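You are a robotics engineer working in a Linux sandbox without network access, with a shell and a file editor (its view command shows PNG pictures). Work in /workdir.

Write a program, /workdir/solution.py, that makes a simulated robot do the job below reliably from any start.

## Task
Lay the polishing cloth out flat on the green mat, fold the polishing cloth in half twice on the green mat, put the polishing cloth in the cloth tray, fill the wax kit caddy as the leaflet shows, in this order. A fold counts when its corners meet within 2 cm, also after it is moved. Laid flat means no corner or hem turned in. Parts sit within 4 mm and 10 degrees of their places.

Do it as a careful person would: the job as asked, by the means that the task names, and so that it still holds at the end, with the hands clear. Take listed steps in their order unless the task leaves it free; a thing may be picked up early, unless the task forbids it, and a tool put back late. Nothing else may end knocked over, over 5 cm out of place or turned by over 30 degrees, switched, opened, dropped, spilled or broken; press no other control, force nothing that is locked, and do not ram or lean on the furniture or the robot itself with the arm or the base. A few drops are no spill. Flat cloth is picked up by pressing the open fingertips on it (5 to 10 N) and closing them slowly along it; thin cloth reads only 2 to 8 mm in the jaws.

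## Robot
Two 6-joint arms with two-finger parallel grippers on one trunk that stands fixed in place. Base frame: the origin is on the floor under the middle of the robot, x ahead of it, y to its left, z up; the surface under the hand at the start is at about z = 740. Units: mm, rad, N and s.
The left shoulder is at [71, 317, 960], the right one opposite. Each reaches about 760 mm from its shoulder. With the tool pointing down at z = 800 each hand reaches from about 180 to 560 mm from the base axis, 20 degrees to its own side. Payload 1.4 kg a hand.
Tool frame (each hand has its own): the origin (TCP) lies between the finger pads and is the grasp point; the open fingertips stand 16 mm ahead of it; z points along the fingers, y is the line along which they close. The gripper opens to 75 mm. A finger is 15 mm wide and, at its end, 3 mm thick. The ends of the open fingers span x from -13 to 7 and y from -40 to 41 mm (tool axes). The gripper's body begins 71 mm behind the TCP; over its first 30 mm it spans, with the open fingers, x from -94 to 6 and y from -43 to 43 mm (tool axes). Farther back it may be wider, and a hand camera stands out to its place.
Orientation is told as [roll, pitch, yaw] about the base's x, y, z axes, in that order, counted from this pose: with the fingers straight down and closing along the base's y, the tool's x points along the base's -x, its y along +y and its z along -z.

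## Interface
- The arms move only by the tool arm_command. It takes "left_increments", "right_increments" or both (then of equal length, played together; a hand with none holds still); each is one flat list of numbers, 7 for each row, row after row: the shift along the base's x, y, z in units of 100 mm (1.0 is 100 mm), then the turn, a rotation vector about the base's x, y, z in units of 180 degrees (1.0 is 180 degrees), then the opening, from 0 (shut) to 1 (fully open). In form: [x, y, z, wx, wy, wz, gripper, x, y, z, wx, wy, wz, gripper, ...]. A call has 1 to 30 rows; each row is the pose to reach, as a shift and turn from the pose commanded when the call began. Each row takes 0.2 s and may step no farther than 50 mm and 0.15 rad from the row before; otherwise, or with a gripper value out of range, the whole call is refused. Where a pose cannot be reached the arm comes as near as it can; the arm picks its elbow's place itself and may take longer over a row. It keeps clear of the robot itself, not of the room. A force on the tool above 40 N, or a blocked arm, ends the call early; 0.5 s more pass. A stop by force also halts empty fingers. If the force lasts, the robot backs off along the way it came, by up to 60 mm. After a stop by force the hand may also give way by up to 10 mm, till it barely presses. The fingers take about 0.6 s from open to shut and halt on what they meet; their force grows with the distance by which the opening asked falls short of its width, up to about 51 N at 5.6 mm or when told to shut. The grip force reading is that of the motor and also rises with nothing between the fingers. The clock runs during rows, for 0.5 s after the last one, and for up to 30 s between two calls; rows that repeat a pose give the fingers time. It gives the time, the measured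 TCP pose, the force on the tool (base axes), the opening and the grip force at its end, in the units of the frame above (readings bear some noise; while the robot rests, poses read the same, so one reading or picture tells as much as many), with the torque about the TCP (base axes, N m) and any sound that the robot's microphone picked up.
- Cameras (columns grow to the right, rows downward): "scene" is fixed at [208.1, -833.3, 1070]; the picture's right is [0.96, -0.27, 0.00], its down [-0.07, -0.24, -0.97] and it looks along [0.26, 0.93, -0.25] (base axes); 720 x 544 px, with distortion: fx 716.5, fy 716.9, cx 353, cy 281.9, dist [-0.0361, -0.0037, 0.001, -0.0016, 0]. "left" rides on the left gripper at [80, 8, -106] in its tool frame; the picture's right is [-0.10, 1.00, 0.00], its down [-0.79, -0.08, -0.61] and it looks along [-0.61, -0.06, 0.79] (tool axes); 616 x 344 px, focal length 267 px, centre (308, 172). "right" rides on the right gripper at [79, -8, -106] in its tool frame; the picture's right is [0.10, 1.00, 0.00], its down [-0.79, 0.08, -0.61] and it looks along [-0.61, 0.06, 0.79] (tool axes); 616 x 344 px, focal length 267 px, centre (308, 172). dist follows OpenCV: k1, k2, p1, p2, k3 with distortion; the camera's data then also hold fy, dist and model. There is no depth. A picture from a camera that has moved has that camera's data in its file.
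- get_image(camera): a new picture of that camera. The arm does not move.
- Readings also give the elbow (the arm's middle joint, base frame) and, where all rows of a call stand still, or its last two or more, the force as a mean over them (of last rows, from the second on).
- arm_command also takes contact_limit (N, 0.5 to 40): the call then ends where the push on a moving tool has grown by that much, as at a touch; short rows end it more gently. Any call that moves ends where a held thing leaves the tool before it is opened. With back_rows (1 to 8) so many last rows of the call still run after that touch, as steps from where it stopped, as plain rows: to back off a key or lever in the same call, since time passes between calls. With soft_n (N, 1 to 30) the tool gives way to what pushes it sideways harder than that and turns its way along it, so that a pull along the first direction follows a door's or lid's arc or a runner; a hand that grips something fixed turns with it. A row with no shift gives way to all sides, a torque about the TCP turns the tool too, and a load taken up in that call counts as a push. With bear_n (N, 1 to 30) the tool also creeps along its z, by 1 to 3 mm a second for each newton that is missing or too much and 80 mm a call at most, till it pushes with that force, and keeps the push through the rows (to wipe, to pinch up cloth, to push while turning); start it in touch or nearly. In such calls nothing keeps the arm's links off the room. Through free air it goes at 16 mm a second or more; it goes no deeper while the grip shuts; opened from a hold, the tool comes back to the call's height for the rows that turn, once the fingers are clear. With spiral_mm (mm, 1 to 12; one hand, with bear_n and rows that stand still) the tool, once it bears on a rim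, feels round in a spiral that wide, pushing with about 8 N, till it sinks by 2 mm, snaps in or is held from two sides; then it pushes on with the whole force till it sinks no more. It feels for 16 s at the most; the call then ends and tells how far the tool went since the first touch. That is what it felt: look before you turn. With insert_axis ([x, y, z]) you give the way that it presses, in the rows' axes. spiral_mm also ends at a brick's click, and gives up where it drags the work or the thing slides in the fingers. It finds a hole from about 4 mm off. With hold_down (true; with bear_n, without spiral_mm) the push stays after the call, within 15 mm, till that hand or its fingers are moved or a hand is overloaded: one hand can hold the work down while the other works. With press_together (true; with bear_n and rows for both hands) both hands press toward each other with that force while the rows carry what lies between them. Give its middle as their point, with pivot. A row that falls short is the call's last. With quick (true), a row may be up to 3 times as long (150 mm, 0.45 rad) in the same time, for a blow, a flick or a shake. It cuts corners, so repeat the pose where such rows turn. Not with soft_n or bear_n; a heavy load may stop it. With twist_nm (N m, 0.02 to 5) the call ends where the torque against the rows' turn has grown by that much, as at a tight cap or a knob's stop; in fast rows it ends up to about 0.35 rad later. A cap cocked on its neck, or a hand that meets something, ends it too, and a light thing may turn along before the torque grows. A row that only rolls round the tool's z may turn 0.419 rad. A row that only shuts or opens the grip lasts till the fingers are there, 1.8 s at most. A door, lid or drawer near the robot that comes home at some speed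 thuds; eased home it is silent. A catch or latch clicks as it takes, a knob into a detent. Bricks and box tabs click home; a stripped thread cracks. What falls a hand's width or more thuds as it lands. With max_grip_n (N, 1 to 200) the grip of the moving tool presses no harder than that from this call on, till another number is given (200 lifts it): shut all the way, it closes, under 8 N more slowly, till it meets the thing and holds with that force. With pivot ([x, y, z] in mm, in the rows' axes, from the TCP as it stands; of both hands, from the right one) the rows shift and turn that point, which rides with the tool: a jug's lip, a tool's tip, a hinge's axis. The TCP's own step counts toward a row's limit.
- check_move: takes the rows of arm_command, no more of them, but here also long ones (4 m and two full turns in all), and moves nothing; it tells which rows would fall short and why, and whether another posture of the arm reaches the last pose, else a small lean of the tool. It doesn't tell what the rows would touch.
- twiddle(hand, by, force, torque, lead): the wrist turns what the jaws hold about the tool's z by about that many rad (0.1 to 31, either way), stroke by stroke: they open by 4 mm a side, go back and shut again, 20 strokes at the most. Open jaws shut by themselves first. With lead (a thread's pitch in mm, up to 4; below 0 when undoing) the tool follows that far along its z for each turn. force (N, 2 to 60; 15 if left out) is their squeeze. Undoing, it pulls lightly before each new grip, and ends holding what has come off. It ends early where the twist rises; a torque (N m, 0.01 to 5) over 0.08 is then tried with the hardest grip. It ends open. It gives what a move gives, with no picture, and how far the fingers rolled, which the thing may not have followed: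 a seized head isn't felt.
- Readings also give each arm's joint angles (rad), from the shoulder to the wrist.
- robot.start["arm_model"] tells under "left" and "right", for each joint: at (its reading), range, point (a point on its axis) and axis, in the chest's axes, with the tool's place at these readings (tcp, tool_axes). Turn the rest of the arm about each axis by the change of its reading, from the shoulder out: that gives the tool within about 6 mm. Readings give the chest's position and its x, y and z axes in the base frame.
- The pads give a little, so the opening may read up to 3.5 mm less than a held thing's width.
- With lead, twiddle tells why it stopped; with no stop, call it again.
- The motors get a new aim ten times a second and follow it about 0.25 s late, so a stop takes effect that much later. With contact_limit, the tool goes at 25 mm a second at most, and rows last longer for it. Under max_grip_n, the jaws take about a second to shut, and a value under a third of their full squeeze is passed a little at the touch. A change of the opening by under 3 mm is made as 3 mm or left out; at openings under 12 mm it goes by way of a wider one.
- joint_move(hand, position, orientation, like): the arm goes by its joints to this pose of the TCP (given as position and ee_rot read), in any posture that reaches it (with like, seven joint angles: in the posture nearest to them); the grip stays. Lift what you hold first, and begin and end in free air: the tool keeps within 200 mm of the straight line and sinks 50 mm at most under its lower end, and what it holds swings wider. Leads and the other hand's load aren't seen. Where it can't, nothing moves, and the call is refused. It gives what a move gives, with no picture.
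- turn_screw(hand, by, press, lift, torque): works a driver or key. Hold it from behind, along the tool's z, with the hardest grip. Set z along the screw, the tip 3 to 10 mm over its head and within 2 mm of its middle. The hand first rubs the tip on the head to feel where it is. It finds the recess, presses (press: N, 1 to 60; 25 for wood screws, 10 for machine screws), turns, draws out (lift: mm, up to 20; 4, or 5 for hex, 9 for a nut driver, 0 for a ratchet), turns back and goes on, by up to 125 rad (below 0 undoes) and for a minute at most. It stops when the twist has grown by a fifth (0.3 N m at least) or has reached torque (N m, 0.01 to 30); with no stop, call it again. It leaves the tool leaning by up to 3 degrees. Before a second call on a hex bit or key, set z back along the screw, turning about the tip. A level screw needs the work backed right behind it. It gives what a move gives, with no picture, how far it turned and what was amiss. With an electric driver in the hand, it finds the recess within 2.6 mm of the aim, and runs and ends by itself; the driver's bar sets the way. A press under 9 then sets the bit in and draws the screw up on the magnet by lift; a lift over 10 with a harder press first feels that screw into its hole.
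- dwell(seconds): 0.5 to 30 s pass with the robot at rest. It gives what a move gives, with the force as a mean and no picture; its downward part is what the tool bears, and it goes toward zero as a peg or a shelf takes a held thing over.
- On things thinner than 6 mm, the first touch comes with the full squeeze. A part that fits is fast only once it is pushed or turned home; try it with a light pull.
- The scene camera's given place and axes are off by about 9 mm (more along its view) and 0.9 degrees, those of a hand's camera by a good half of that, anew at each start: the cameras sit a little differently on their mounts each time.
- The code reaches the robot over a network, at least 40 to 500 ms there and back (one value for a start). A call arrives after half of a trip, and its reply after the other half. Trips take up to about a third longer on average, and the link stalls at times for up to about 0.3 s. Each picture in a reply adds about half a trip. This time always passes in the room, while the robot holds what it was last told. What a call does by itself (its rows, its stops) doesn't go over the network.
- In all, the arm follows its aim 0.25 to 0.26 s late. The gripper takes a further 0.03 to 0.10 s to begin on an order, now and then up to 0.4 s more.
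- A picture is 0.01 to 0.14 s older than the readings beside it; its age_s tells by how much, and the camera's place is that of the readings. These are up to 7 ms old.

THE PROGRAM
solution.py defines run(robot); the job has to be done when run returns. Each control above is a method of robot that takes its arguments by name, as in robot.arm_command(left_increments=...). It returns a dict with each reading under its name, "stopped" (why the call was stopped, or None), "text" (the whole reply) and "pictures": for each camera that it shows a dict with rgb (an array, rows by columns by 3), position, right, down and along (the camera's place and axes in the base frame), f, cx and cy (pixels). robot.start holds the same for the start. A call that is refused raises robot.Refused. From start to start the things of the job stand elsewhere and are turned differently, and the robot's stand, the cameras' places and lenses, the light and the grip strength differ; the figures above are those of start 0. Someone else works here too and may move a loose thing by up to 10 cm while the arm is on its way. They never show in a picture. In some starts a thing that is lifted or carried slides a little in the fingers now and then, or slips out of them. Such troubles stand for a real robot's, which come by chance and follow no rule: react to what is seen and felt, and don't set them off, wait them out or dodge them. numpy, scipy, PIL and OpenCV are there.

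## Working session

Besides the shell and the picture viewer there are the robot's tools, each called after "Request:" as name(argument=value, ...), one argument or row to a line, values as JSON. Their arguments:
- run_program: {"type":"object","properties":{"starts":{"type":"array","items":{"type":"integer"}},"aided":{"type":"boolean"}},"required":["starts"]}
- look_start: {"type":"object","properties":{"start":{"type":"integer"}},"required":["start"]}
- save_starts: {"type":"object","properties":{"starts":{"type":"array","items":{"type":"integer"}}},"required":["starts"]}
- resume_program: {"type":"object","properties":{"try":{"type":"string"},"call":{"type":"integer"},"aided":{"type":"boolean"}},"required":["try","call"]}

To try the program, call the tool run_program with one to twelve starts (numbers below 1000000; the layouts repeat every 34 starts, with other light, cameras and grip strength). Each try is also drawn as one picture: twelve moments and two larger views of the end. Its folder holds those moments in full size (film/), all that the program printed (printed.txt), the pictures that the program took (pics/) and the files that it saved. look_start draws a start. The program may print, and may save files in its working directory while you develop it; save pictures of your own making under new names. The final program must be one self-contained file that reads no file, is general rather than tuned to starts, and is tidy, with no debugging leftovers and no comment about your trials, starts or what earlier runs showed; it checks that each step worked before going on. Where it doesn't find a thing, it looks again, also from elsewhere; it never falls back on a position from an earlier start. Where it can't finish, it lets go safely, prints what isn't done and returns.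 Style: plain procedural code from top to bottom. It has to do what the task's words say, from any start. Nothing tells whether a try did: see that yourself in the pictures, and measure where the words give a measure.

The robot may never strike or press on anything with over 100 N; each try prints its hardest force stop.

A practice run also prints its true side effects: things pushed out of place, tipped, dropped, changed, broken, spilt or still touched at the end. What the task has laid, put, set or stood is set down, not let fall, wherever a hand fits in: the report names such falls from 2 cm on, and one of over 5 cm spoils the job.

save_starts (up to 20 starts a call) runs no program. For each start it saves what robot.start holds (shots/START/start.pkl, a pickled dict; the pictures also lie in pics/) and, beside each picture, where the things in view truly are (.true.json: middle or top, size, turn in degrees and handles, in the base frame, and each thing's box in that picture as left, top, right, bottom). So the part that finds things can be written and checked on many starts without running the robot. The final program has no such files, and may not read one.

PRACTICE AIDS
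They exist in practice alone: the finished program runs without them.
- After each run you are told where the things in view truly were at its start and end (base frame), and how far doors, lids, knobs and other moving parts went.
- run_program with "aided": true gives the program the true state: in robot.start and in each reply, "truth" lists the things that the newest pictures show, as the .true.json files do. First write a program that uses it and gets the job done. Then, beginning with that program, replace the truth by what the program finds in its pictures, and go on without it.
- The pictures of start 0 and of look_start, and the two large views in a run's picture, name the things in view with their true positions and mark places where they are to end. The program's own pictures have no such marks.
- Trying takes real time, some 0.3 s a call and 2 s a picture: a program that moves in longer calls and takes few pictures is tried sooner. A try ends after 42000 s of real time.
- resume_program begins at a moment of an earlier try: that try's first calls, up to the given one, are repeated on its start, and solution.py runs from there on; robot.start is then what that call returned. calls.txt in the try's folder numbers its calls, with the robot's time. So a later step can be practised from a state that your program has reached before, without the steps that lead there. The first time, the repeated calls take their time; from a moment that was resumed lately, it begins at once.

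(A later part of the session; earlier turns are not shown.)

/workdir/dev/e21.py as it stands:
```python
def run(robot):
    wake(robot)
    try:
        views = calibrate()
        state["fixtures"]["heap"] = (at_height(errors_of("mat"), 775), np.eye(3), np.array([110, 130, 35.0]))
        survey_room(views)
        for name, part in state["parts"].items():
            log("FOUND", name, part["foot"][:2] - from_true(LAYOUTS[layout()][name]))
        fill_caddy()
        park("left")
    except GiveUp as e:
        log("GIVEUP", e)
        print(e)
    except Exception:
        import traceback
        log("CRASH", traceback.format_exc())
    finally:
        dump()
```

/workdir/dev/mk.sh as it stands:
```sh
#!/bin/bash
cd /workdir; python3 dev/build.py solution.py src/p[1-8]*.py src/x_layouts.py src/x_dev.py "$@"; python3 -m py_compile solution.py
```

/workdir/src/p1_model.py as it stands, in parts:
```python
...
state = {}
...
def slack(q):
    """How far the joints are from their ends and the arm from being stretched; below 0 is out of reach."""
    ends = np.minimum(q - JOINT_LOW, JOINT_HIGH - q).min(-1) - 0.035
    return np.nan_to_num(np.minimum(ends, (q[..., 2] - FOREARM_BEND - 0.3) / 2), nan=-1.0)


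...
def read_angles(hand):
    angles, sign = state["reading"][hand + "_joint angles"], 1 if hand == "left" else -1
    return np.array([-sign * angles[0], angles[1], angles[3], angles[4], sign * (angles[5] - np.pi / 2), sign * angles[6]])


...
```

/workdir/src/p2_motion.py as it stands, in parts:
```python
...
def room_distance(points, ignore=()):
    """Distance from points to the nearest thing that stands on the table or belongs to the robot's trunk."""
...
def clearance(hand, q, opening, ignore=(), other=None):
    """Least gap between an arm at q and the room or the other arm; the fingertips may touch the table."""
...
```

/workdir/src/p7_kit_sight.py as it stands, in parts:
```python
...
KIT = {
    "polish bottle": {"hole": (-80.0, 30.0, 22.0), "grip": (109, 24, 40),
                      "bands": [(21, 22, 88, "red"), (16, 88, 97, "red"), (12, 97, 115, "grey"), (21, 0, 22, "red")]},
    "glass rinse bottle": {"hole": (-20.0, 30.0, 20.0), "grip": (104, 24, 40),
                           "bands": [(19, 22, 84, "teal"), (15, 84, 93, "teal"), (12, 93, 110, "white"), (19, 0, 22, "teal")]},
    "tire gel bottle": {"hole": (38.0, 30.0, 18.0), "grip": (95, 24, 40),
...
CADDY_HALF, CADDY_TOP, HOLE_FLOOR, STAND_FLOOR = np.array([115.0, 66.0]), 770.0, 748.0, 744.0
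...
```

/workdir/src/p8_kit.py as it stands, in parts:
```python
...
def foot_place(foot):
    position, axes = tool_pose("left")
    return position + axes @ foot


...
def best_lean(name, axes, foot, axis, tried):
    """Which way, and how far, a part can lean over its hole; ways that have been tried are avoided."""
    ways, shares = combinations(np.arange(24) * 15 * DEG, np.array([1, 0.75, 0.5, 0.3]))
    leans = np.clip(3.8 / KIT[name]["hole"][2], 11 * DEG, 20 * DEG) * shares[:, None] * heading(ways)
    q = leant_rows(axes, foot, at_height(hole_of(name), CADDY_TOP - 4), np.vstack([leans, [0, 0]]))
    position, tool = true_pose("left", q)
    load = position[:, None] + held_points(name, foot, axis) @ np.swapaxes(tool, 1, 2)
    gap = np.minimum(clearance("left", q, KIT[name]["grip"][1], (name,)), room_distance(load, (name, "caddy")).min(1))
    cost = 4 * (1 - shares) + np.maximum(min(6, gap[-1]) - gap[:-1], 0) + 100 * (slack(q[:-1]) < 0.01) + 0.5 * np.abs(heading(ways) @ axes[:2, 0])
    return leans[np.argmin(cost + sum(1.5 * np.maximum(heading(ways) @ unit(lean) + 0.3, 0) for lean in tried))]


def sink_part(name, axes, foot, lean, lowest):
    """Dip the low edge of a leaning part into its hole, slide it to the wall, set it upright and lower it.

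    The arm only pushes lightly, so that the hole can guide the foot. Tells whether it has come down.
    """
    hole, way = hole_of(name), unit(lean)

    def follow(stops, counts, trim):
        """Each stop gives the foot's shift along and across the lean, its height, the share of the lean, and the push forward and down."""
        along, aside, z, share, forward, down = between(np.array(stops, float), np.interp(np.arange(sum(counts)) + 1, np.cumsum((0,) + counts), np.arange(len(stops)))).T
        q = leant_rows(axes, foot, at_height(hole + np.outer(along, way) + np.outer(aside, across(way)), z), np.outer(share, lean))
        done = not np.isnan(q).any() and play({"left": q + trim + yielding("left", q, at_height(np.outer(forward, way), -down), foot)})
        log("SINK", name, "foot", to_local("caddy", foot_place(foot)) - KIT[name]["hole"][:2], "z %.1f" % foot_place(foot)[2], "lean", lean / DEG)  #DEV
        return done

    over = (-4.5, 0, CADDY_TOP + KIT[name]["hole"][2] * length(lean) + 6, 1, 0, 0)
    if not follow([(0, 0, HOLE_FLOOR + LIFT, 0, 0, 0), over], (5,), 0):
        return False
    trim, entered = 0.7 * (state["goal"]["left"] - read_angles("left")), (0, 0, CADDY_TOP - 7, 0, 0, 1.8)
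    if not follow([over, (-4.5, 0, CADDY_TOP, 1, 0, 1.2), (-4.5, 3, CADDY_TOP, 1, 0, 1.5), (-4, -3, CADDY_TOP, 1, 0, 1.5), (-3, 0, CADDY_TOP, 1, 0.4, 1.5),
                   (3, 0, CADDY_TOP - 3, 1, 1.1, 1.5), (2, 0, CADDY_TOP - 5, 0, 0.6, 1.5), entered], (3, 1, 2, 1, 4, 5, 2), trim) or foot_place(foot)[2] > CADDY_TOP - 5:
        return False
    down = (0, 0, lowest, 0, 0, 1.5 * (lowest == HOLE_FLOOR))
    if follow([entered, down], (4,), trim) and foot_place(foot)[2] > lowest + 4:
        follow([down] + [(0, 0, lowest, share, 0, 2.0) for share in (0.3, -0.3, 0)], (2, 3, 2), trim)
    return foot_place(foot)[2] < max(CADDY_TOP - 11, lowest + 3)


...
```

```bash
cd /workdir; python3 - <<'E'
p='src/p8_kit.py'; s=open(p).read()
s=s.replace('''    gap = np.minimum(clearance("left", q, KIT[name]["grip"][1], (name,)), room_distance(load, (name, "caddy")).min(1))
''','''    gap = np.fmin(clearance("left", q, KIT[name]["grip"][1], (name,)), room_distance(load, (name, "caddy")).min(1))
''').replace('100 * (slack(q[:-1]) < 0.01)','100 * (slack(q[:-1]) < 0.025)')
open(p,'w').write(s)
E
cd dev; ./mk.sh dev/e21.py; (python3 t27.py 0 11 5 1 8 & python3 t27.py 3 29 22 14 27; wait) 2>&1 | cut -c1-330
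```

```text
3 pol 5.9 t56 g14/61 L11,11 z736 | gla 0.6 t21 g63/20 L11,11 z741 | tir 1.3 t28 g60/15 L12,12 z739 | det 2.9 t42 g77/23 L20,20 z736 | car 3.2 t21 g45/10 L11,11 z741 | buf 10.6 t35 g28/6 L11,8 z756 DROP8 | wax 53.8 t42 g57/-1 L11,11 z762 DROP15 5s
0 pol 0.4 t21 g69/77 L11,11 z741 | gla 1.6 t28 g24/27 L11,11 z739 | tir 3.2 t42 g60/14 L12,12 z736 | det 5.8 t56 g50/23 L20,20 z732 | car 7.2 t21 g83/4 L11,11 z741 | buf 3.6 t42 g56/14 L11,11 z737 | wax 76.9 t56 g21/-4 L11,11 z762 DROP15 6s
29 pol 0.4 t21 g67/77 L11,11 z741 | gla 1.0 t28 g92/18 L11,11 z740 | tir 1.9 t35 g80/17 L12,12 z738 | det 5.9 t56 g77/19 L20,20 z733 | car 6.5 t28 g39/6 L11,11 z739 | buf 12.4 t35 g34/4 L11,8 z756 DROP8 | wax 55.8 t49 g39/-2 L11,11 z762 DROP15 6s
11 pol 1.0 t28 g27/54 L11,11 z740 | gla 0.7 t21 g79/21 L11,11 z741 | tir 0.4 t21 g55/20 L12,12 z741 | det 1.3 t28 g78/19 L20,20 z740 | car 22.7 t35 g49/2 L11,8 z762 DROP15 | buf 6.5 t28 g84/5 L11,11 z739 | wax 7.0 t28 g86/5 L11,8 z739 8s
22 pol 2.9 t42 g39/56 L11,11 z736 | gla 1.8 t35 g68/22 L11,11 z738 | tir 1.0 t28 g76/19 L12,12 z739 | det 2.9 t42 g77/20 L20,20 z737 | car 5.1 t42 g37/9 L11,11 z737 | buf 0.4 t21 g89/16 L11,11 z741 | wax 0.8 t21 g89/14 L11,11 z742 4s
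5 pol 0.9 t21 g24/77 L11,11 z740 | gla 0.4 t21 g73/21 L11,11 z742 | tir 0.1 t14 g54/19 L12,12 z743 | det 2.1 t35 g77/21 L20,20 z740 | car 1.4 t14 g22/10 L11,11 z743 | buf 0.3 t14 g32/14 L11,11 z744 | wax 0.7 t7 g94/16 L11,11 z744 5s
14 pol 2.9 t42 g68/76 L11,11 z736 | gla 1.0 t28 g56/33 L11,11 z740 | tir 0.1 t14 g99/29 L12,12 z742 | det 5.8 t56 g60/32 L20,20 z737 | car 5.2 t35 g29/9 L11,11 z738 | buf 0.6 t21 g47/16 L11,11 z742 | wax 0.1 t7 g47/17 L11,11 z744 6s
1 pol 1.8 t35 g53/76 L11,11 z738 | gla 1.8 t35 g77/20 L11,11 z738 | tir 5.9 t56 g14/18 L12,12 z734 | det 7.7 t62 g34/18 L20,20 z733 | car 1.5 t14 g71/10 L11,11 z742 | buf 0.4 t21 g41/16 L11,11 z741 | wax 0.7 t21 g70/13 L11,11 z741 4s
27 pol 8.4 t62 g47/43 L11,11 z729 | gla 4.5 t49 g69/25 L11,11 z733 | tir 2.9 t42 g58/23 L12,12 z736 | det 7.1 t56 g77/23 L20,20 z734 | car 6.7 t49 g33/9 L11,11 z733 | buf 1.9 t35 g74/15 L11,11 z738 | wax 1.2 t28 g86/15 L11,11 z740 4s
8 pol 0.1 t14 g81/77 L11,11 z743 | gla 0.1 t14 g54/20 L11,11 z743 | tir 0.4 t21 g82/17 L12,12 z742 | det 8.3 t62 g56/17 L20,20 z734 | car 2.1 t21 g72/10 L11,11 z741 | buf 1.0 t21 g81/13 L11,11 z741 | wax 6.9 t28 g29/5 L11,11 z739 5s
```

```bash
cd /workdir; python3 - <<'E'
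p='src/p8_kit.py'; s=open(p).read()
a=s.index("    if not follow([over, (-4.5, 0, CADDY_TOP, 1, 0, 1.2)"); b=s.index("    down = (0, 0, lowest")
s=s[:a]+'''    touch = CADDY_TOP - 1
    stops = [over, (-4.5, 0, touch, 1, 0, 0), (-4.5, 0, touch, 1, 0, 1.3), (-4.5, 3, touch, 1, 0, 1.3), (-4, -3, touch, 1, 0, 1.3),
             (-3, 0, touch, 1, 0.4, 1.3), (3, 0, touch - 2, 1, 1.1, 1.3), (2, 0, touch - 4, 0, 0.6, 1.3), entered]
    if not follow(stops, (3, 1, 1, 2, 1, 4, 5, 2), trim) or foot_place(foot)[2] > CADDY_TOP - 5:
        return False
'''+s[b:]
s=s.replace("entered = 0.7 * (state[\"goal\"][\"left\"] - read_angles(\"left\")), (0, 0, CADDY_TOP - 7, 0, 0, 1.8)","entered = 0.7 * (state[\"goal\"][\"left\"] - read_angles(\"left\")), (0, 0, CADDY_TOP - 7, 0, 0, 1.6)")
open(p,'w').write(s)
E
cd dev; ./mk.sh dev/e21.py; python3 t27.py 5 | cut -c1-200
```

```text
5 pol 0.9 t21 g24/77 L11,11 z741 | gla 0.4 t21 g73/21 L11,11 z742 | tir 0.1 t14 g54/19 L12,12 z743 | det 2.1 t35 g77/21 L20,20 z740 | car 1.4 t14 g22/10 L11,11 z743 | buf 0.3 t14 g32/14 L11,11 z744 | 
```

Request:
run_program(
  starts=[34,37,63,45,35,38,43,56,60,61,42,48],
  aided=true,
)

```text
start 34: the program ran to its end; ended at 598 s after 286 calls; force stops 0; side effects: none; picture: runs/032_start34/film.png
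truly, at the start (base frame, mm): polishing cloth middle [389.0, 99.0, 767.0], its own corners [[392.0, 162.0, 744.0], [471.0, 117.0, 750.0], [313.0, 26.0, 744.0], [366.0, 171.0, 752.0]], 24% lying open; green mat top [440.0, 100.0, 743.0], turned -90.0 degrees; tray top [440.0, -255.0, 744.0], turned -90.0 degrees; wax kit caddy middle [607.0, 544.0, 755.0], turned 47.0 degrees; polish bottle middle [419.0, 408.0, 797.0], turned 140.0 degrees; glass rinse bottle middle [284.0, 472.0, 795.0], turned 106.0 degrees; tire gel bottle middle [330.0, 388.0, 790.0], turned 35.0 degrees; detailing brush middle [695.0, 348.0, 806.0], turned -95.0 degrees; car wax tin middle [353.0, 685.0, 763.0], turned -129.0 degrees; buffing pad middle [408.0, 509.0, 767.0], turned -121.0 degrees; waxing pad middle [514.0, 367.0, 767.0], turned -111.0 degrees; cloth tray middle [440.0, -255.0, 754.0], turned -90.0 degrees; drying block middle [695.0, 348.0, 755.0], turned -95.0 degrees
truly, at the end (base frame, mm): polishing cloth middle [389.0, 99.0, 767.0], its own corners [[392.0, 162.0, 744.0], [471.0, 117.0, 750.0], [313.0, 26.0, 744.0], [366.0, 171.0, 752.0]], 24% lying open; green mat top [440.0, 100.0, 743.0], turned -90.0 degrees; tray top [440.0, -255.0, 744.0], turned -90.0 degrees; wax kit caddy middle [605.0, 545.0, 755.0], turned 47.0 degrees; polish bottle middle [525.0, 507.0, 805.0], turned 137.0 degrees; glass rinse bottle middle [573.0, 551.0, 803.0], turned 86.0 degrees; tire gel bottle middle [611.0, 593.0, 798.0], turned 38.0 degrees; detailing brush middle [645.0, 632.0, 810.0], turned -73.0 degrees; car wax tin middle [571.0, 472.0, 771.0], turned 173.0 degrees; buffing pad middle [628.0, 527.0, 775.0], turned -98.0 degrees; waxing pad middle [675.0, 581.0, 775.0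], turned -106.0 degrees; cloth tray middle [440.0, -255.0, 754.0], turned -90.0 degrees
the waxing pad is not in the caddy

start 37: the program ran to its end; ended at 251 s after 121 calls; force stops 0; side effects: none; picture: runs/032_start37/film.png
truly, at the start (base frame, mm): polishing cloth middle [461.0, 136.0, 765.0], its own corners [[501.0, 185.0, 744.0], [548.0, 113.0, 752.0], [355.0, 112.0, 744.0], [479.0, 203.0, 761.0]], 25% lying open; green mat top [440.0, 150.0, 743.0], turned -90.0 degrees; tray top [440.0, -205.0, 744.0], turned -90.0 degrees; wax kit caddy middle [543.0, 599.0, 755.0], turned 85.0 degrees; polish bottle middle [718.0, 476.0, 797.0], turned -14.0 degrees; glass rinse bottle middle [417.0, 590.0, 795.0], turned -120.0 degrees; tire gel bottle middle [524.0, 403.0, 790.0], turned 97.0 degrees; detailing brush middle [611.0, 412.0, 806.0], turned -85.0 degrees; car wax tin middle [282.0, 429.0, 763.0], turned -79.0 degrees; buffing pad middle [313.0, 587.0, 767.0], turned 23.0 degrees; waxing pad middle [310.0, 513.0, 767.0], turned -75.0 degrees; cloth tray middle [440.0, -205.0, 754.0], turned -90.0 degrees
truly, at the end (base frame, mm): polishing cloth middle [461.0, 136.0, 765.0], its own corners [[501.0, 185.0, 744.0], [548.0, 113.0, 752.0], [355.0, 112.0, 744.0], [479.0, 203.0, 761.0]], 25% lying open; green mat top [440.0, 150.0, 743.0], turned -90.0 degrees; tray top [440.0, -205.0, 744.0], turned -90.0 degrees; wax kit caddy middle [505.0, 570.0, 755.0], turned 77.0 degrees; polish bottle middle [866.0, 440.0, 760.0], turned 159.0 degrees; tire gel bottle middle [524.0, 403.0, 790.0], turned 97.0 degrees; detailing brush middle [611.0, 412.0, 806.0], turned -85.0 degrees; car wax tin middle [282.0, 429.0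, 763.0], turned -79.0 degrees; waxing pad middle [310.0, 513.0, 767.0], turned -75.0 degrees; drying block middle [611.0, 412.0, 755.0], turned -85.0 degrees; cloth tray middle [440.0, -205.0, 754.0], turned -90.0 degrees
the polish bottle is not in the caddy

start 63: the simulator could not run this start; take another

start 45: the program ran to its end; ended at 460 s after 179 calls; force stops 0; side effects: none; picture: runs/032_start45/film.png
truly, at the start (base frame, mm): polishing cloth middle [399.0, 140.0, 761.0], its own corners [[448.0, 189.0, 744.0], [494.0, 111.0, 754.0], [309.0, 128.0, 744.0], [421.0, 206.0, 755.0]], 28% lying open; green mat top [390.0, 100.0, 743.0], turned -90.0 degrees; tray top [390.0, -255.0, 744.0], turned -90.0 degrees; wax kit caddy middle [564.0, 542.0, 755.0], turned 125.0 degrees; polish bottle middle [287.0, 448.0, 797.0], turned -11.0 degrees; glass rinse bottle middle [485.0, 368.0, 795.0], turned 6.0 degrees; tire gel bottle middle [326.0, 585.0, 790.0], turned -135.0 degrees; detailing brush middle [624.0, 311.0, 806.0], turned -63.0 degrees; car wax tin middle [255.0, 365.0, 763.0], turned 3.0 degrees; buffing pad middle [357.0, 509.0, 767.0], turned 172.0 degrees; waxing pad middle [397.0, 376.0, 767.0], turned 150.0 degrees; cloth tray middle [390.0, -255.0, 754.0], turned -90.0 degrees
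truly, at the end (base frame, mm): polishing cloth middle [399.0, 140.0, 761.0], its own corners [[448.0, 189.0, 744.0], [494.0, 111.0, 754.0], [309.0, 128.0, 744.0], [421.0, 206.0, 755.0]], 28% lying open; tray top [390.0, -255.0, 744.0], turned -90.0 degrees; wax kit caddy middle [563.0, 542.0, 755.0], turned 125.0 degrees; polish bottle middle [581.0, 459.0, 805.0], turned -24.0 degrees; glass rinse bottle middle [547.0, 508.0, 803.0], turned 14.0 degrees; tire gel bottle middle [513.0, 556.0, 798.0], turned -153.0 degrees; detailing brush middle [464.0, 601.0, 806.0], turned -43.0 degrees; car wax tin middle [255.0, 365.0, 763.0], turned 3.0 degrees; buffing pad middle [357.0, 509.0, 767.0], turned 172.0 degrees; waxing pad middle [397.0, 376.0, 767.0], turned 150.0 degrees; drying block middle [621.0, 310.0, 755.0], turned -63.0 degrees; cloth tray middle [390.0, -255.0, 754.0], turned -90.0 degrees
the detailing brush is not in the caddy

start 35: the program ran to its end; ended at 361 s after 162 calls; force stops 0; side effects: none; picture: runs/032_start35/film.png
truly, at the start (base frame, mm): polishing cloth middle [450.0, -166.0, 762.0], its own corners [[504.0, -107.0, 744.0], [541.0, -196.0, 750.0], [363.0, -160.0, 744.0], [467.0, -101.0, 745.0]], 25% lying open; green mat top [490.0, -200.0, 743.0], turned -90.0 degrees; tray top [490.0, -555.0, 744.0], turned -90.0 degrees; wax kit caddy middle [592.0, 177.0, 755.0], turned -96.0 degrees; polish bottle middle [457.0, 300.0, 797.0], turned -69.0 degrees; glass rinse bottle middle [369.0, 351.0, 795.0], turned 49.0 degrees; tire gel bottle middle [722.0, 157.0, 790.0], turned -87.0 degrees; detailing brush middle [722.0, 75.0, 806.0], turned -99.0 degrees; car wax tin middle [411.0, 77.0, 763.0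], turned -35.0 degrees; buffing pad middle [435.0, 218.0, 767.0], turned 82.0 degrees; waxing pad middle [362.0, 187.0, 767.0], turned -89.0 degrees; cloth tray middle [490.0, -555.0, 754.0], turned -90.0 degrees
truly, at the end (base frame, mm): polishing cloth middle [450.0, -166.0, 762.0], its own corners [[504.0, -107.0, 744.0], [541.0, -196.0, 750.0], [363.0, -160.0, 744.0], [467.0, -101.0, 745.0]], 25% lying open; green mat top [490.0, -200.0, 743.0], turned -90.0 degrees; tray top [490.0, -555.0, 744.0], turned -90.0 degrees; wax kit caddy middle [590.0, 177.0, 755.0], turned -95.0 degrees; polish bottle middle [624.0, 254.0, 805.0], turned -76.0 degrees; glass rinse bottle middle [620.0, 195.0, 803.0], turned 34.0 degrees; tire gel bottle middle [614.0, 139.0, 798.0], turned -116.0 degrees; detailing brush middle [614.0, 86.0, 810.0], turned -111.0 degrees; car wax tin middle [570.0, 251.0, 771.0], turned -24.0 degrees; buffing pad middle [562.0, 177.0, 775.0], turned 77.0 degrees; waxing pad middle [553.0, 104.0, 775.0], turned -84.0 degrees; cloth tray middle [490.0, -555.0, 754.0], turned -90.0 degrees

start 38: the simulator could not run this start; take another

start 43: the simulator could not run this start; take another

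start 56: the program did not end by itself; ended at 89 s after 50 calls; force stops 0; side effects: wx polish is still touched; picture: runs/032_start56/film.png
truly, at the start (base frame, mm): polishing cloth middle [421.0, 269.0, 761.0], its own corners [[453.0, 328.0, 744.0], [526.0, 259.0, 755.0], [322.0, 226.0, 744.0], [386.0, 346.0, 744.0]], 25% lying open; green mat top [440.0, 250.0, 743.0], turned -90.0 degrees; tray top [440.0, -105.0, 744.0], turned -90.0 degrees; wax kit caddy middle [523.0, 600.0, 755.0], turned -84.0 degrees; polish bottle middle [328.0, 576.0, 797.0], turned 75.0 degrees; glass rinse bottle middle [366.0, 686.0, 795.0], turned -177.0 degrees; tire gel bottle middle [395.0, 537.0, 790.0], turned 39.0 degrees; detailing brush middle [674.0, 400.0, 806.0], turned -107.0 degrees; car wax tin middle [450.0, 796.0, 763.0], turned -177.0 degrees; buffing pad middle [294.0, 656.0, 767.0], turned -65.0 degrees; waxing pad middle [328.0, 779.0, 767.0], turned 32.0 degrees; cloth tray middle [440.0, -105.0, 754.0], turned -90.0 degrees
truly, at the end (base frame, mm): polishing cloth middle [421.0, 269.0, 761.0], its own corners [[453.0, 328.0, 744.0], [526.0, 259.0, 755.0], [322.0, 226.0, 744.0], [386.0, 346.0, 744.0]], 25% lying open; tray top [440.0, -105.0, 744.0], turned -90.0 degrees; wax kit caddy middle [523.0, 600.0, 755.0], turned -84.0 degrees; polish bottle middle [530.0, 674.0, 852.0], turned 72.0 degrees; glass rinse bottle middle [366.0, 686.0, 795.0], turned -177.0 degrees; tire gel bottle middle [395.0, 537.0, 790.0], turned 39.0 degrees; detailing brush middle [674.0, 400.0, 806.0], turned -107.0 degrees; car wax tin middle [450.0, 796.0, 763.0], turned -177.0 degrees; buffing pad middle [294.0, 656.0, 767.0], turned -65.0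 degrees; waxing pad middle [328.0, 779.0, 767.0], turned 32.0 degrees; drying block middle [674.0, 400.0, 755.0], turned -107.0 degrees

start 60: the simulator could not run this start; take another

start 61: the simulator could not run this start; take another

start 42: the program ran to its end; ended at 522 s after 270 calls; force stops 0; side effects: none; picture: runs/032_start42/film.png
truly, at the start (base frame, mm): polishing cloth middle [479.0, -138.0, 761.0], its own corners [[527.0, -86.0, 744.0], [574.0, -161.0, 752.0], [399.0, -151.0, 744.0], [495.0, -60.0, 744.0]], 28% lying open; green mat top [490.0, -100.0, 743.0], turned -90.0 degrees; tray top [490.0, -455.0, 744.0], turned -90.0 degrees; wax kit caddy middle [583.0, 339.0, 755.0], turned 77.0 degrees; polish bottle middle [435.0, 174.0, 797.0], turned -22.0 degrees; glass rinse bottle middle [376.0, 352.0, 795.0], turned -85.0 degrees; tire gel bottle middle [454.0, 421.0, 790.0], turned -177.0 degrees; detailing brush middle [727.0, 34.0, 806.0], turned -101.0 degrees; car wax tin middle [344.0, 203.0, 763.0], turned -68.0 degrees; buffing pad middle [345.0, 420.0, 767.0], turned 81.0 degrees; waxing pad middle [626.0, 159.0, 767.0], turned -121.0 degrees
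truly, at the end (base frame, mm): polishing cloth middle [479.0, -138.0, 761.0], its own corners [[527.0, -86.0, 744.0], [574.0, -161.0, 752.0], [399.0, -151.0, 744.0], [495.0, -60.0, 744.0]], 28% lying open; green mat top [490.0, -100.0, 743.0], turned -90.0 degrees; tray top [490.0, -455.0, 744.0], turned -90.0 degrees; wax kit caddy middle [583.0, 339.0, 755.0], turned 77.0 degrees; polish bottle middle [533.0, 269.0, 805.0], turned -14.0 degrees; glass rinse bottle middle [546.0, 324.0, 803.0], turned -95.0 degrees; tire gel bottle middle [559.0, 380.0, 798.0], turned -179.0 degrees; detailing brush middle [570.0, 430.0, 810.0], turned -73.0 degrees; car wax tin middle [591.0, 260.0, 771.0], turned -65.0 degrees; buffing pad middle [612.0, 334.0, 775.0], turned 83.0 degrees; waxing pad middle [639.0, 406.0, 777.0], turned -106.0 degrees; cloth tray middle [490.0, -455.0, 754.0], turned -90.0 degrees; drying block middle [722.0, 36.0, 755.0], turned -101.0 degrees
the waxing pad is not in the caddy

start 48: the program did not end by itself; ended at 85 s after 53 calls; force stops 0; side effects: wx polish is still touched; picture: runs/032_start48/film.png
truly, at the start (base frame, mm): polishing cloth middle [472.0, -82.0, 760.0], its own corners [[508.0, -21.0, 744.0], [577.0, -90.0, 755.0], [368.0, -129.0, 744.0], [440.0, -1.0, 744.0]], 27% lying open; green mat top [490.0, -100.0, 743.0], turned -90.0 degrees; tray top [490.0, -455.0, 744.0], turned -90.0 degrees; wax kit caddy middle [585.0, 317.0, 755.0], turned -170.0 degrees; polish bottle middle [451.0, 162.0, 797.0], turned 171.0 degrees; glass rinse bottle middle [400.0, 289.0, 795.0], turned 95.0 degrees; tire gel bottle middle [515.0, 482.0, 790.0], turned -141.0 degrees; detailing brush middle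 [722.0, 133.0, 806.0], turned -81.0 degrees; car wax tin middle [355.0, 222.0, 763.0], turned -86.0 degrees; buffing pad middle [322.0, 316.0, 767.0], turned 13.0 degrees; waxing pad middle [520.0, 165.0, 767.0], turned -172.0 degrees; cloth tray middle [490.0, -455.0, 754.0], turned -90.0 degrees
truly, at the end (base frame, mm): polishing cloth middle [472.0, -82.0, 760.0], its own corners [[508.0, -21.0, 744.0], [577.0, -90.0, 755.0], [368.0, -129.0, 744.0], [440.0, -1.0, 744.0]], 27% lying open; tray top [490.0, -455.0, 744.0], turned -90.0 degrees; wax kit caddy middle [585.0, 317.0, 755.0], turned -170.0 degrees; polish bottle middle [545.0, 357.0, 1043.0], turned 166.0 degrees; glass rinse bottle middle [400.0, 289.0, 795.0], turned 95.0 degrees; tire gel bottle middle [515.0, 482.0, 790.0], turned -141.0 degrees; detailing brush middle [722.0, 133.0, 806.0], turned -81.0 degrees; car wax tin middle [355.0, 222.0, 763.0], turned -86.0 degrees; buffing pad middle [322.0, 316.0, 767.0], turned 13.0 degrees; waxing pad middle [520.0, 165.0, 767.0], turned -172.0 degrees; cloth tray middle [490.0, -455.0, 754.0], turned -90.0 degrees; drying block middle [722.0, 133.0, 755.0], turned -81.0 degrees
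```

```bash
cd /workdir/runs; ls -d 032*; for s in 56 48; do echo == $s; ls 032_start$s; tail -5 032_start$s/printed.txt | cut -c1-300; tail -3 032_start$s/calls.txt | cut -c1-200; tail -4 032_start$s/log.txt | cut -c1-200; done; for s in 34 35 42 45 37; do tail -1 032_start$s/log.txt | cut -c1-100; done; free -m
```

```text
032_start34
032_start35
032_start37
032_start38
032_start42
032_start43
032_start45
032_start48
032_start56
032_start60
032_start61
032_start63
== 56
calls.txt
film
film.png
log.txt
pics
printed.txt
solution.py
48 86.0 s arm_command
49 88.7 s arm_command
50 89.0 s get_image
  83.7   355 GRIPPED polish bottle width 23.6 force 38.1 off [-0.9 -0.2  1.2]
  86.0   363   left 4 rows to [343.5 572.4 907.6] off [-5.3 -3.7 -9.7] F [-0.4, -0.2, -5.1] w 23.6  
  86.0   363 TAKEN polish bottle True
  88.7   371   left 9 rows to [554.3 673.  915.4] off [-5.8 -3.7 -7.1] F [-12.8, -9.2, -4.1] w 23.6  
== 48
calls.txt
film
film.png
log.txt
pics
printed.txt
solution.py
51 81.7 s get_image
52 85.0 s arm_command
53 85.1 s get_image
  81.6   245 HELD polish bottle match 0.69 foot shift [ 5.1 -0.2 -4.8] along 0.1 turn [-0.1  2.8  0.1]
  85.0   256   left 12 rows to [ 543.7  301.9 1080.8] off [ -1.   -1.6 -14.7] F [6.9, -2.6, 1.2] w 23.6  
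  85.0   258   picture 24 left
  85.0   260 HELD polish bottle match 0.74 foot shift [1.6 0.3 0.7] along -1.6 turn [-0.1  1.3  0.1]
 597.7  2762 GIVEUP the waxing pad is not in the caddy
 360.6  1907   left 14 rows to [ 245.5  469.3 1055.9] off [-0.1  0.8 -2.6] F [4.3, 2.0, 3.8] w 32.8 
 521.6  2319 GIVEUP the waxing pad is not in the caddy
 458.8  2184 GIVEUP the detailing brush is not in the caddy
 250.7  1598 GIVEUP the polish bottle is not in the caddy
               total        used        free      shared  buff/cache   available
Mem:            3984         291        3765          13         102        3692
Swap:              0           0           0
```

```bash
cd /workdir/runs; for s in 34 35 42; do echo == $s; grep -h "SINK\|SEATED\|FAILED\|CRASH\|GIVEUP\|TEXT" 032_start$s/log.txt | awk '{$2=""; print}' | sed 's/ bottle//; s/foot//' | cut -c1-110 | awk '/SINK/{n++; if (n%1==0) print; next}{print}' | grep -v "z 7[89]\|z 80"; done
```

```text
== 34
68.7  TEXT stopped in row 4 (left hand): the held thing left the tool; the commanded pose is now the measured 
71.0  FAILED polish stopped in row 4 (left hand): the held thing left the tool; the commanded pose is now the 
100.6  SINK polish  [-5.8 -1.3] z 779.9 lean [-2.8 10.6]
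105.1  SINK polish  [-2.1 3.1] z 748.7 lean [-2.8 10.6]
107.0  SINK polish  [-1.8 3. ] z 748.9 lean [-2.8 10.6]
119.6  SEATED polish match 0.87 off [-3.5 -0.1 1.1]
136.6  SINK glass rinse  [-11. -0.5] z 769.3 lean [-5.5 9.5]
141.0  SINK glass rinse  [-10.2 1.7] z 754.4 lean [-5.5 9.5]
142.3  SINK glass rinse  [-6.3 0. ] z 748.5 lean [-5.5 9.5]
148.2  SEATED glass rinse match 0.83 off [1.8 0.3 2.6]
180.0  SINK tire gel  [-8.2 -2.8] z 774.9 lean [-6. 10.5]
184.6  SINK tire gel  [2.2 0.3] z 763.4 lean [-6. 10.5]
186.2  SINK tire gel  [3.3 0.7] z 748.2 lean [-6. 10.5]
191.8  SEATED tire gel match 0.88 off [-2.1 2. -1.1]
222.7  SINK detailing brush  [-4.9 -4.5] z 777.7 lean [-10. 17.3]
227.3  SINK detailing brush  [-4. 5.2] z 748.9 lean [-10. 17.3]
228.9  SINK detailing brush  [-1.8 4.5] z 747.1 lean [-10. 17.3]
234.8  SEATED detailing brush match 0.64 off [-1.8 2.1 3.3]
239.9  FAILED car wax tin stopped in row 4 (left hand): the held thing left the tool; the commanded pose is no
269.9  SINK car wax tin  [-1.8 6.9] z 769.7 lean [ -2.8 -10.6]
274.5  SINK car wax tin  [0.3 0.4] z 764.1 lean [ -2.8 -10.6]
276.6  SINK car wax tin  [-2.1 2.2] z 749.1 lean [ -2.8 -10.6]
281.2  SEATED car wax tin match 0.88 off [-1.8 -0.2 -2.1]
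319.5  SINK buffing pad  [-1.4 0.8] z 747.2 lean [ 5.5 -9.5]
321.0  SINK buffing pad  [-0.5 1.4] z 746.3 lean [ 5.5 -9.5]
326.2  SEATED buffing pad match 0.91 off [-2.7 -3.1 1.9]
360.7  SINK waxing pad  [0.9 7.2] z 770.9 lean [ -0. -11.]
365.8  SINK waxing pad  [-2.1 -3.2] z 769.3 lean [ -0. -11.]
375.5  SINK waxing pad  [3.9 6. ] z 767.8 lean [-7.8 7.8]
380.9  SINK waxing pad  [2.2 7.6] z 772.8 lean [ -0. -11.]
386.1  SINK waxing pad  [-2.4 -4.6] z 772.6 lean [ -0. -11.]
395.8  SINK waxing pad  [3.8 7.1] z 768.4 lean [-7.8 7.8]
401.0  SINK waxing pad  [5.3 4.1] z 777.3 lean [ -2.8 -10.6]
406.2  SINK waxing pad  [ 0.7 -4.1] z 771.4 lean [ -2.8 -10.6]
415.9  SINK waxing pad  [3.1 8.5] z 768.7 lean [-7.8 7.8]
421.1  SINK waxing pad  [3. 6.2] z 774.4 lean [ -0. -11.]
425.6  SINK waxing pad  [ 0.3 -3.8] z 773.0 lean [ -0. -11.]
429.8  FAILED waxing pad stopped in row 4 (left hand): the held thing left the tool; the commanded pose is now
501.0  FAILED waxing pad stopped in row 4 (left hand): the held thing left the tool; the commanded pose is now
510.1  FAILED waxing pad stopped in row 4 (left hand): the held thing left the tool; the commanded pose is now
597.7  GIVEUP the waxing pad is not in the caddy
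== 35
71.5  SINK polish  [-4.4 -7.3] z 772.3 lean [ -0. -11.]
76.0  SINK polish  [-0.4 -2.6] z 748.9 lean [ -0. -11.]
77.5  SINK polish  [-0.5 -2.1] z 747.7 lean [ -0. -11.]
88.7  SEATED polish match 0.71 off [ 0.6 -0.5 -2.1]
108.8  SINK glass rinse  [-3.6 -5. ] z 777.6 lean [ -2.8 -10.6]
113.5  SINK glass rinse  [ 0. -2.5] z 757.1 lean [ -2.8 -10.6]
115.8  SINK glass rinse  [-0. -2.3] z 748.7 lean [ -2.8 -10.6]
121.3  SEATED glass rinse match 0.90 off [-0.3 -1.3 0.6]
181.9  SINK tire gel  [-3.8 -7.2] z 775.3 lean [ -3.1 -11.7]
186.6  SINK tire gel  [-0.7 3.2] z 757.0 lean [ -3.1 -11.7]
188.3  SINK tire gel  [-2.1 3.5] z 752.1 lean [ -3.1 -11.7]
190.7  SINK tire gel  [-1.6 3.4] z 752.2 lean [ -3.1 -11.7]
196.9  SEATED tire gel match 0.87 off [-1.6 1.7 1.1]
223.8  SINK detailing brush  [-3.2 -2.2] z 779.7 lean [ -5.2 -19.3]
228.6  SINK detailing brush  [-3.1 -5.8] z 749.5 lean [ -5.2 -19.3]
230.9  SINK detailing brush  [-1.7 -0.8] z 749.4 lean [ -5.2 -19.3]
236.7  SEATED detailing brush match 0.71 off [0.7 1.1 4.9]
241.6  FAILED car wax tin None 74.9
275.0  SINK car wax tin  [ 1.4 -1.4] z 752.4 lean [ 2.8 10.6]
276.8  SINK car wax tin  [2.1 2.3] z 751.0 lean [ 2.8 10.6]
281.7  SEATED car wax tin match 0.92 off [-3.8 0.2 5.4]
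306.9  SINK buffing pad  [-3. -1.8] z 750.9 lean [ 2.8 10.6]
308.6  SINK buffing pad  [-2.3 0.9] z 748.8 lean [ 2.8 10.6]
313.4  SEATED buffing pad match 0.91 off [-2.5 2.5 2.4]
349.1  SINK waxing pad  [-1. -2.1] z 750.5 lean [ -2.8 -10.6]
351.4  SINK waxing pad  [-0.1 -2.1] z 746.7 lean [ -2.8 -10.6]
356.1  SEATED waxing pad match 0.88 off [-1. 0.8 0.5]
== 42
93.2  SINK polish  [3.5 6.3] z 777.8 lean [ -0. -11.]
97.6  SINK polish  [2.2 1.7] z 751.2 lean [ -0. -11.]
99.6  SINK polish  [2.7 2.3] z 748.0 lean [ -0. -11.]
112.3  SEATED polish match 0.84 off [ 0.1 1.3 -4. ]
124.8  SINK glass rinse  [3.5 3.4] z 779.2 lean [ -0. -11.]
129.2  SINK glass rinse  [-0.6 -1. ] z 750.1 lean [ -0. -11.]
130.6  SINK glass rinse  [-1.1 -1.9] z 747.6 lean [ -0. -11.]
135.2  SEATED glass rinse match 0.78 off [-1.2 -1.7 -2.2]
158.8  SINK tire gel  [-2.9 -1.4] z 747.6 lean [ 0. 12.1]
161.3  SINK tire gel  [-2.8 -1.5] z 746.0 lean [ 0. 12.1]
166.6  SEATED tire gel match 0.85 off [-2.3 -1.1 -1. ]
198.3  SINK detailing brush  [-8. 1.6] z 775.6 lean [-5.2 19.3]
202.9  SINK detailing brush  [ 8.2 -4.5] z 770.8 lean [-5.2 19.3]
209.2  SINK detailing brush  [3.1 4.1] z 779.7 lean [ 10. -17.3]
213.8  SINK detailing brush  [-2.1 -6.1] z 770.4 lean [ 10. -17.3]
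224.3  SINK detailing brush  [ 8.4 -4.3] z 770.2 lean [14.1 14.1]
230.3  SINK detailing brush  [ 3.3 -0.7] z 776.3 lean [-13. -7.5]
234.9  SINK detailing brush  [ 3.4 -5.1] z 770.9 lean [-13. -7.5]
245.5  SINK detailing brush  [-2.1 11. ] z 749.9 lean [ 14.1 -14.1]
247.1  SINK detailing brush  [2. 3.1] z 749.5 lean [ 14.1 -14.1]
252.1  SEATED detailing brush match 0.36 off [-0.1 -1. 2.9]
255.4  SEATED detailing brush match 0.80 off [-1.4 0.7 11.1]
259.9  SEATED detailing brush match 0.83 off [ 0.7 3.6 12.2]
259.9  FAILED detailing brush None 75.0
296.9  SINK detailing brush  [-2.8 3.5] z 749.9 lean [ 10. -17.3]
298.4  SINK detailing brush  [-1. 1.1] z 749.5 lean [ 10. -17.3]
303.5  SEATED detailing brush match 0.82 off [-1.1 -1.1 2.9]
303.5  FAILED car wax tin None 32.9
337.3  SINK car wax tin  [5.1 5.3] z 779.6 lean [ -2.8 -10.6]
341.9  SINK car wax tin  [0.4 0.6] z 756.6 lean [ -2.8 -10.6]
343.5  SINK car wax tin  [0.1 2.5] z 747.9 lean [ -2.8 -10.6]
348.7  SEATED car wax tin match 0.84 off [-0.5 1.3 -2.2]
385.4  SINK buffing pad  [-1.4 -0.1] z 755.4 lean [ 5.5 -9.5]
387.6  SINK buffing pad  [-1.4 -1.9] z 752.2 lean [ 5.5 -9.5]
389.8  SINK buffing pad  [-1.7 -3.4] z 752.1 lean [ 5.5 -9.5]
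394.3  SEATED buffing pad match 0.54 off [ 0.3 -2.2 2.1]
423.6  SINK waxing pad  [ 3.6 -1.3] z 778.6 lean [ -2.8 -10.6]
428.3  SINK waxing pad  [-2.5 -7.2] z 769.5 lean [ -2.8 -10.6]
438.6  SINK waxing pad  [ 6. -12.7] z 763.0 lean [ 2.8 10.6]
440.2  SINK waxing pad  [ 6.2 -15. ] z 759.9 lean [ 2.8 10.6]
442.3  SINK waxing pad  [ 2.7 -18. ] z 756.9 lean [ 2.8 10.6]
446.9  SEATED waxing pad match -0.32 off [ 3. 7.1 24.9]
450.4  SEATED waxing pad match -0.74 off [ 7.2 0.1 49.8]
453.0  SEATED waxing pad match -0.49 off [15.3 1.7 33.9]
453.0  FAILED waxing pad None 74.8
458.9  FAILED waxing pad None 74.8
463.8  FAILED waxing pad None 74.8
471.9  FAILED waxing pad None 74.8
521.6  GIVEUP the waxing pad is not in the caddy
```

```bash
cd /workdir/runs; dmesg 2>/dev/null | grep -i "oom\|killed" | tail -3; cat /sys/fs/cgroup/memory.events 2>/dev/null; for s in 63 38 43 60 61; do echo $s $(ls 032_start$s | tr '\n' ' ') $(tail -1 032_start$s/log.txt 2>/dev/null| cut -c1-70); done; echo == 34; awk '$1>60 && $1<92' 032_start34/log.txt | cut -c1-170 | grep -v "settle\|  TEXT\|mat points"; awk '$1>234 && $1<242' 032_start34/log.txt | cut -c1-170| grep -v "settle\|  TEXT"; awk '$1>425 && $1<432' 032_start34/log.txt | cut -c1-170| grep -v "settle\|  TEXT"
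```

```text
63 log.txt pics printed.txt solution.py 146.0 1097 SINK tire gel bottle foot [-2.1 0.9] z 760.6 lean [ -3.1
38 log.txt pics printed.txt solution.py 131.5 1029 TAKEN glass rinse bottle True
43 log.txt pics printed.txt solution.py 138.6 709 left 15 rows to [624.4 419.3 902.3] off [-3.3 0.5 -1.2
60 log.txt pics printed.txt solution.py 125.1 605 left 10 rows to [710.4 283.2 914.6] off [-5.5 -0.8 -8.
61 log.txt pics printed.txt solution.py 138.1 618 FAILED polish bottle None 46.1
== 34
  61.8   183   left 13 rows to [403.4 397.3 911.8] off [ 0.3  1.6 -1.2] F [3.7, 0.9, 1.3] w 45.9  
  61.8   185   picture 17 left
  61.8   185 SEEN polish bottle match 0.89 shift [2.6 0.2 0. ]
  63.2   188   left 2 rows to [417.8 401.8 879.1] off [-2.3  0.5  1.1] F [-1.3, 0.2, 1.4] w 45.9  
  64.4   192   left 3 rows to [426.2 404.9 855.7] off [-0.5  0.3  1.4] F [-0.3, 0.2, 2.2] w 45.9  
  66.8   199   left 6 rows to [426.2 404.9 855.7] off [-1.5  1.3  0.6] F [-0.7, 0.3, 1.2] w 23.2  
  66.8   199 GRIPPED polish bottle width 23.2 force 37.7 off [-0.1  0.4 -1.4]
  68.7   205   left 4 rows to [426.2 404.9 909.7] off [-0.6  1.7 -1.6] F [0.1, 0.3, -0.2] w 0.0 stopped in row 4 (left hand): the held thing left the tool; the commanded 
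  70.3   209   left 3 rows to [425.8 406.2 908.5] off [0. 0. 0.] F [0.6, -1.2, 1.1] w 45.6  
  71.0   211   left 1 rows to [425.8 406.2 908.5] off [-0.6 -0.2 -0.6] F [1.4, -0.7, 0.8] w 45.6  
  71.0   211 TAKEN polish bottle False
  71.0   211 FAILED polish bottle stopped in row 4 (left hand): the held thing left the tool; the commanded pose is now the measured one 45.6
  75.0   221   left 16 rows to [ 329.   421.2 1050.4] off [-0.9 -0.3 -1.1] F [1.0, 0.5, -2.7] w 74.5  
  75.0   222   picture 18 left
  76.4   226   left 3 rows to [ 399.7  404.2 1062.1] off [-2.5  0.5 -0.3] F [-2.5, -2.1, -1.0] w 74.5  
  76.4   227   picture 19 left
  76.4   227    part polish bottle [(0.71, [-32.0, 306.0], 1), (-0.21, [3.0, 292.0], 0), (-0.24, [-14.0, 294.0], 0)]
  76.4   228 GRIP polish bottle cost 0.4 ('tilt', 21, 'clear', 60)
  81.3   240   left 15 rows to [391.3 394.3 911.8] off [-2.1  1.1  0.1] F [1.7, 1.4, 1.5] w 46.2  
  81.3   242   picture 20 left
  81.3   242 SEEN polish bottle match 0.87 shift [5.5 1.2 0. ]
  82.8   246   left 3 rows to [408.5 399.8 879.1] off [-3.3 -1.3  0.1] F [0.7, -0.3, 2.4] w 46.2  
  84.0   249   left 3 rows to [416.9 402.9 855.7] off [-1.9  0.1  1.2] F [-0.8, -0.4, 2.0] w 46.2  
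  87.9   261   left 6 rows to [416.9 402.9 855.7] off [ 0.9  1.2 -1.4] F [2.8, 0.7, 0.0] w 23.0  
  87.9   261 GRIPPED polish bottle width 23.0 force 37.2 off [1.1 0.8 2.3]
  89.3   384   left 4 rows to [417.  402.9 909.7] off [-4.8 -0.4 -7.2] F [0.5, -0.9, -3.2] w 23.0  
  89.3   384 TAKEN polish bottle True
 234.8  1484   left 5 rows to [651.  623.1 920. ] off [-1.1  0.5 -9.4] F [-3.2, -1.5, -2.8] w 33.2  
 234.8  1486   picture 39 left
 234.8  1486 SEATED detailing brush match 0.64 off [-1.8  2.1  3.3]
 234.8  1487 GRIP car wax tin cost 13.5 ('tilt', 49, 'clear', 33)
 239.9  1501   left 14 rows to [267.8 776.2 825.1] off [-3.2  1.9  1.2] F [0.1, -0.8, 2.4] w 75.1  
 239.9  1503   picture 40 left
 239.9  1503 SEEN car wax tin match -0.62 shift [48.6 23.5  0. ]
 239.9  1503 TAKEN car wax tin False
 239.9  1503 FAILED car wax tin stopped in row 4 (left hand): the held thing left the tool; the commanded pose is now the measured one 75.1
 425.6  2243   left 19 rows to [674.5 573.  801. ] off [ 9.2  0.9 21.8] F [-1.3, -1.3, 2.2] w 17.8  
 425.6  2243 SINK waxing pad foot [ 0.3 -3.8] z 773.0 lean [ -0. -11.]
 428.0  2255   left 5 rows to [681.1 576.7 851.9] off [ -2.4  -2.6 -15. ] F [-0.7, -2.0, -3.2] w 17.8  
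 428.0  2256   picture 62 left
 428.0  2257 GRIP waxing pad cost 84.1 ('tilt', 56, 'clear', 5)
 429.8  2262   left 2 rows to [628.4 564.2 873. ] off [ -2.6   1.5 -11.6] F [7.6, 5.5, -1.8] w 42.7  
 429.8  2264   picture 63 left
 429.8  2264 SEEN waxing pad match 0.00 shift [  0.6 -21.6   0. ]
 429.8  2264 TAKEN waxing pad False
 429.8  2264 FAILED waxing pad stopped in row 4 (left hand): the held thing left the tool; the commanded pose is now the measured one 42.7
```

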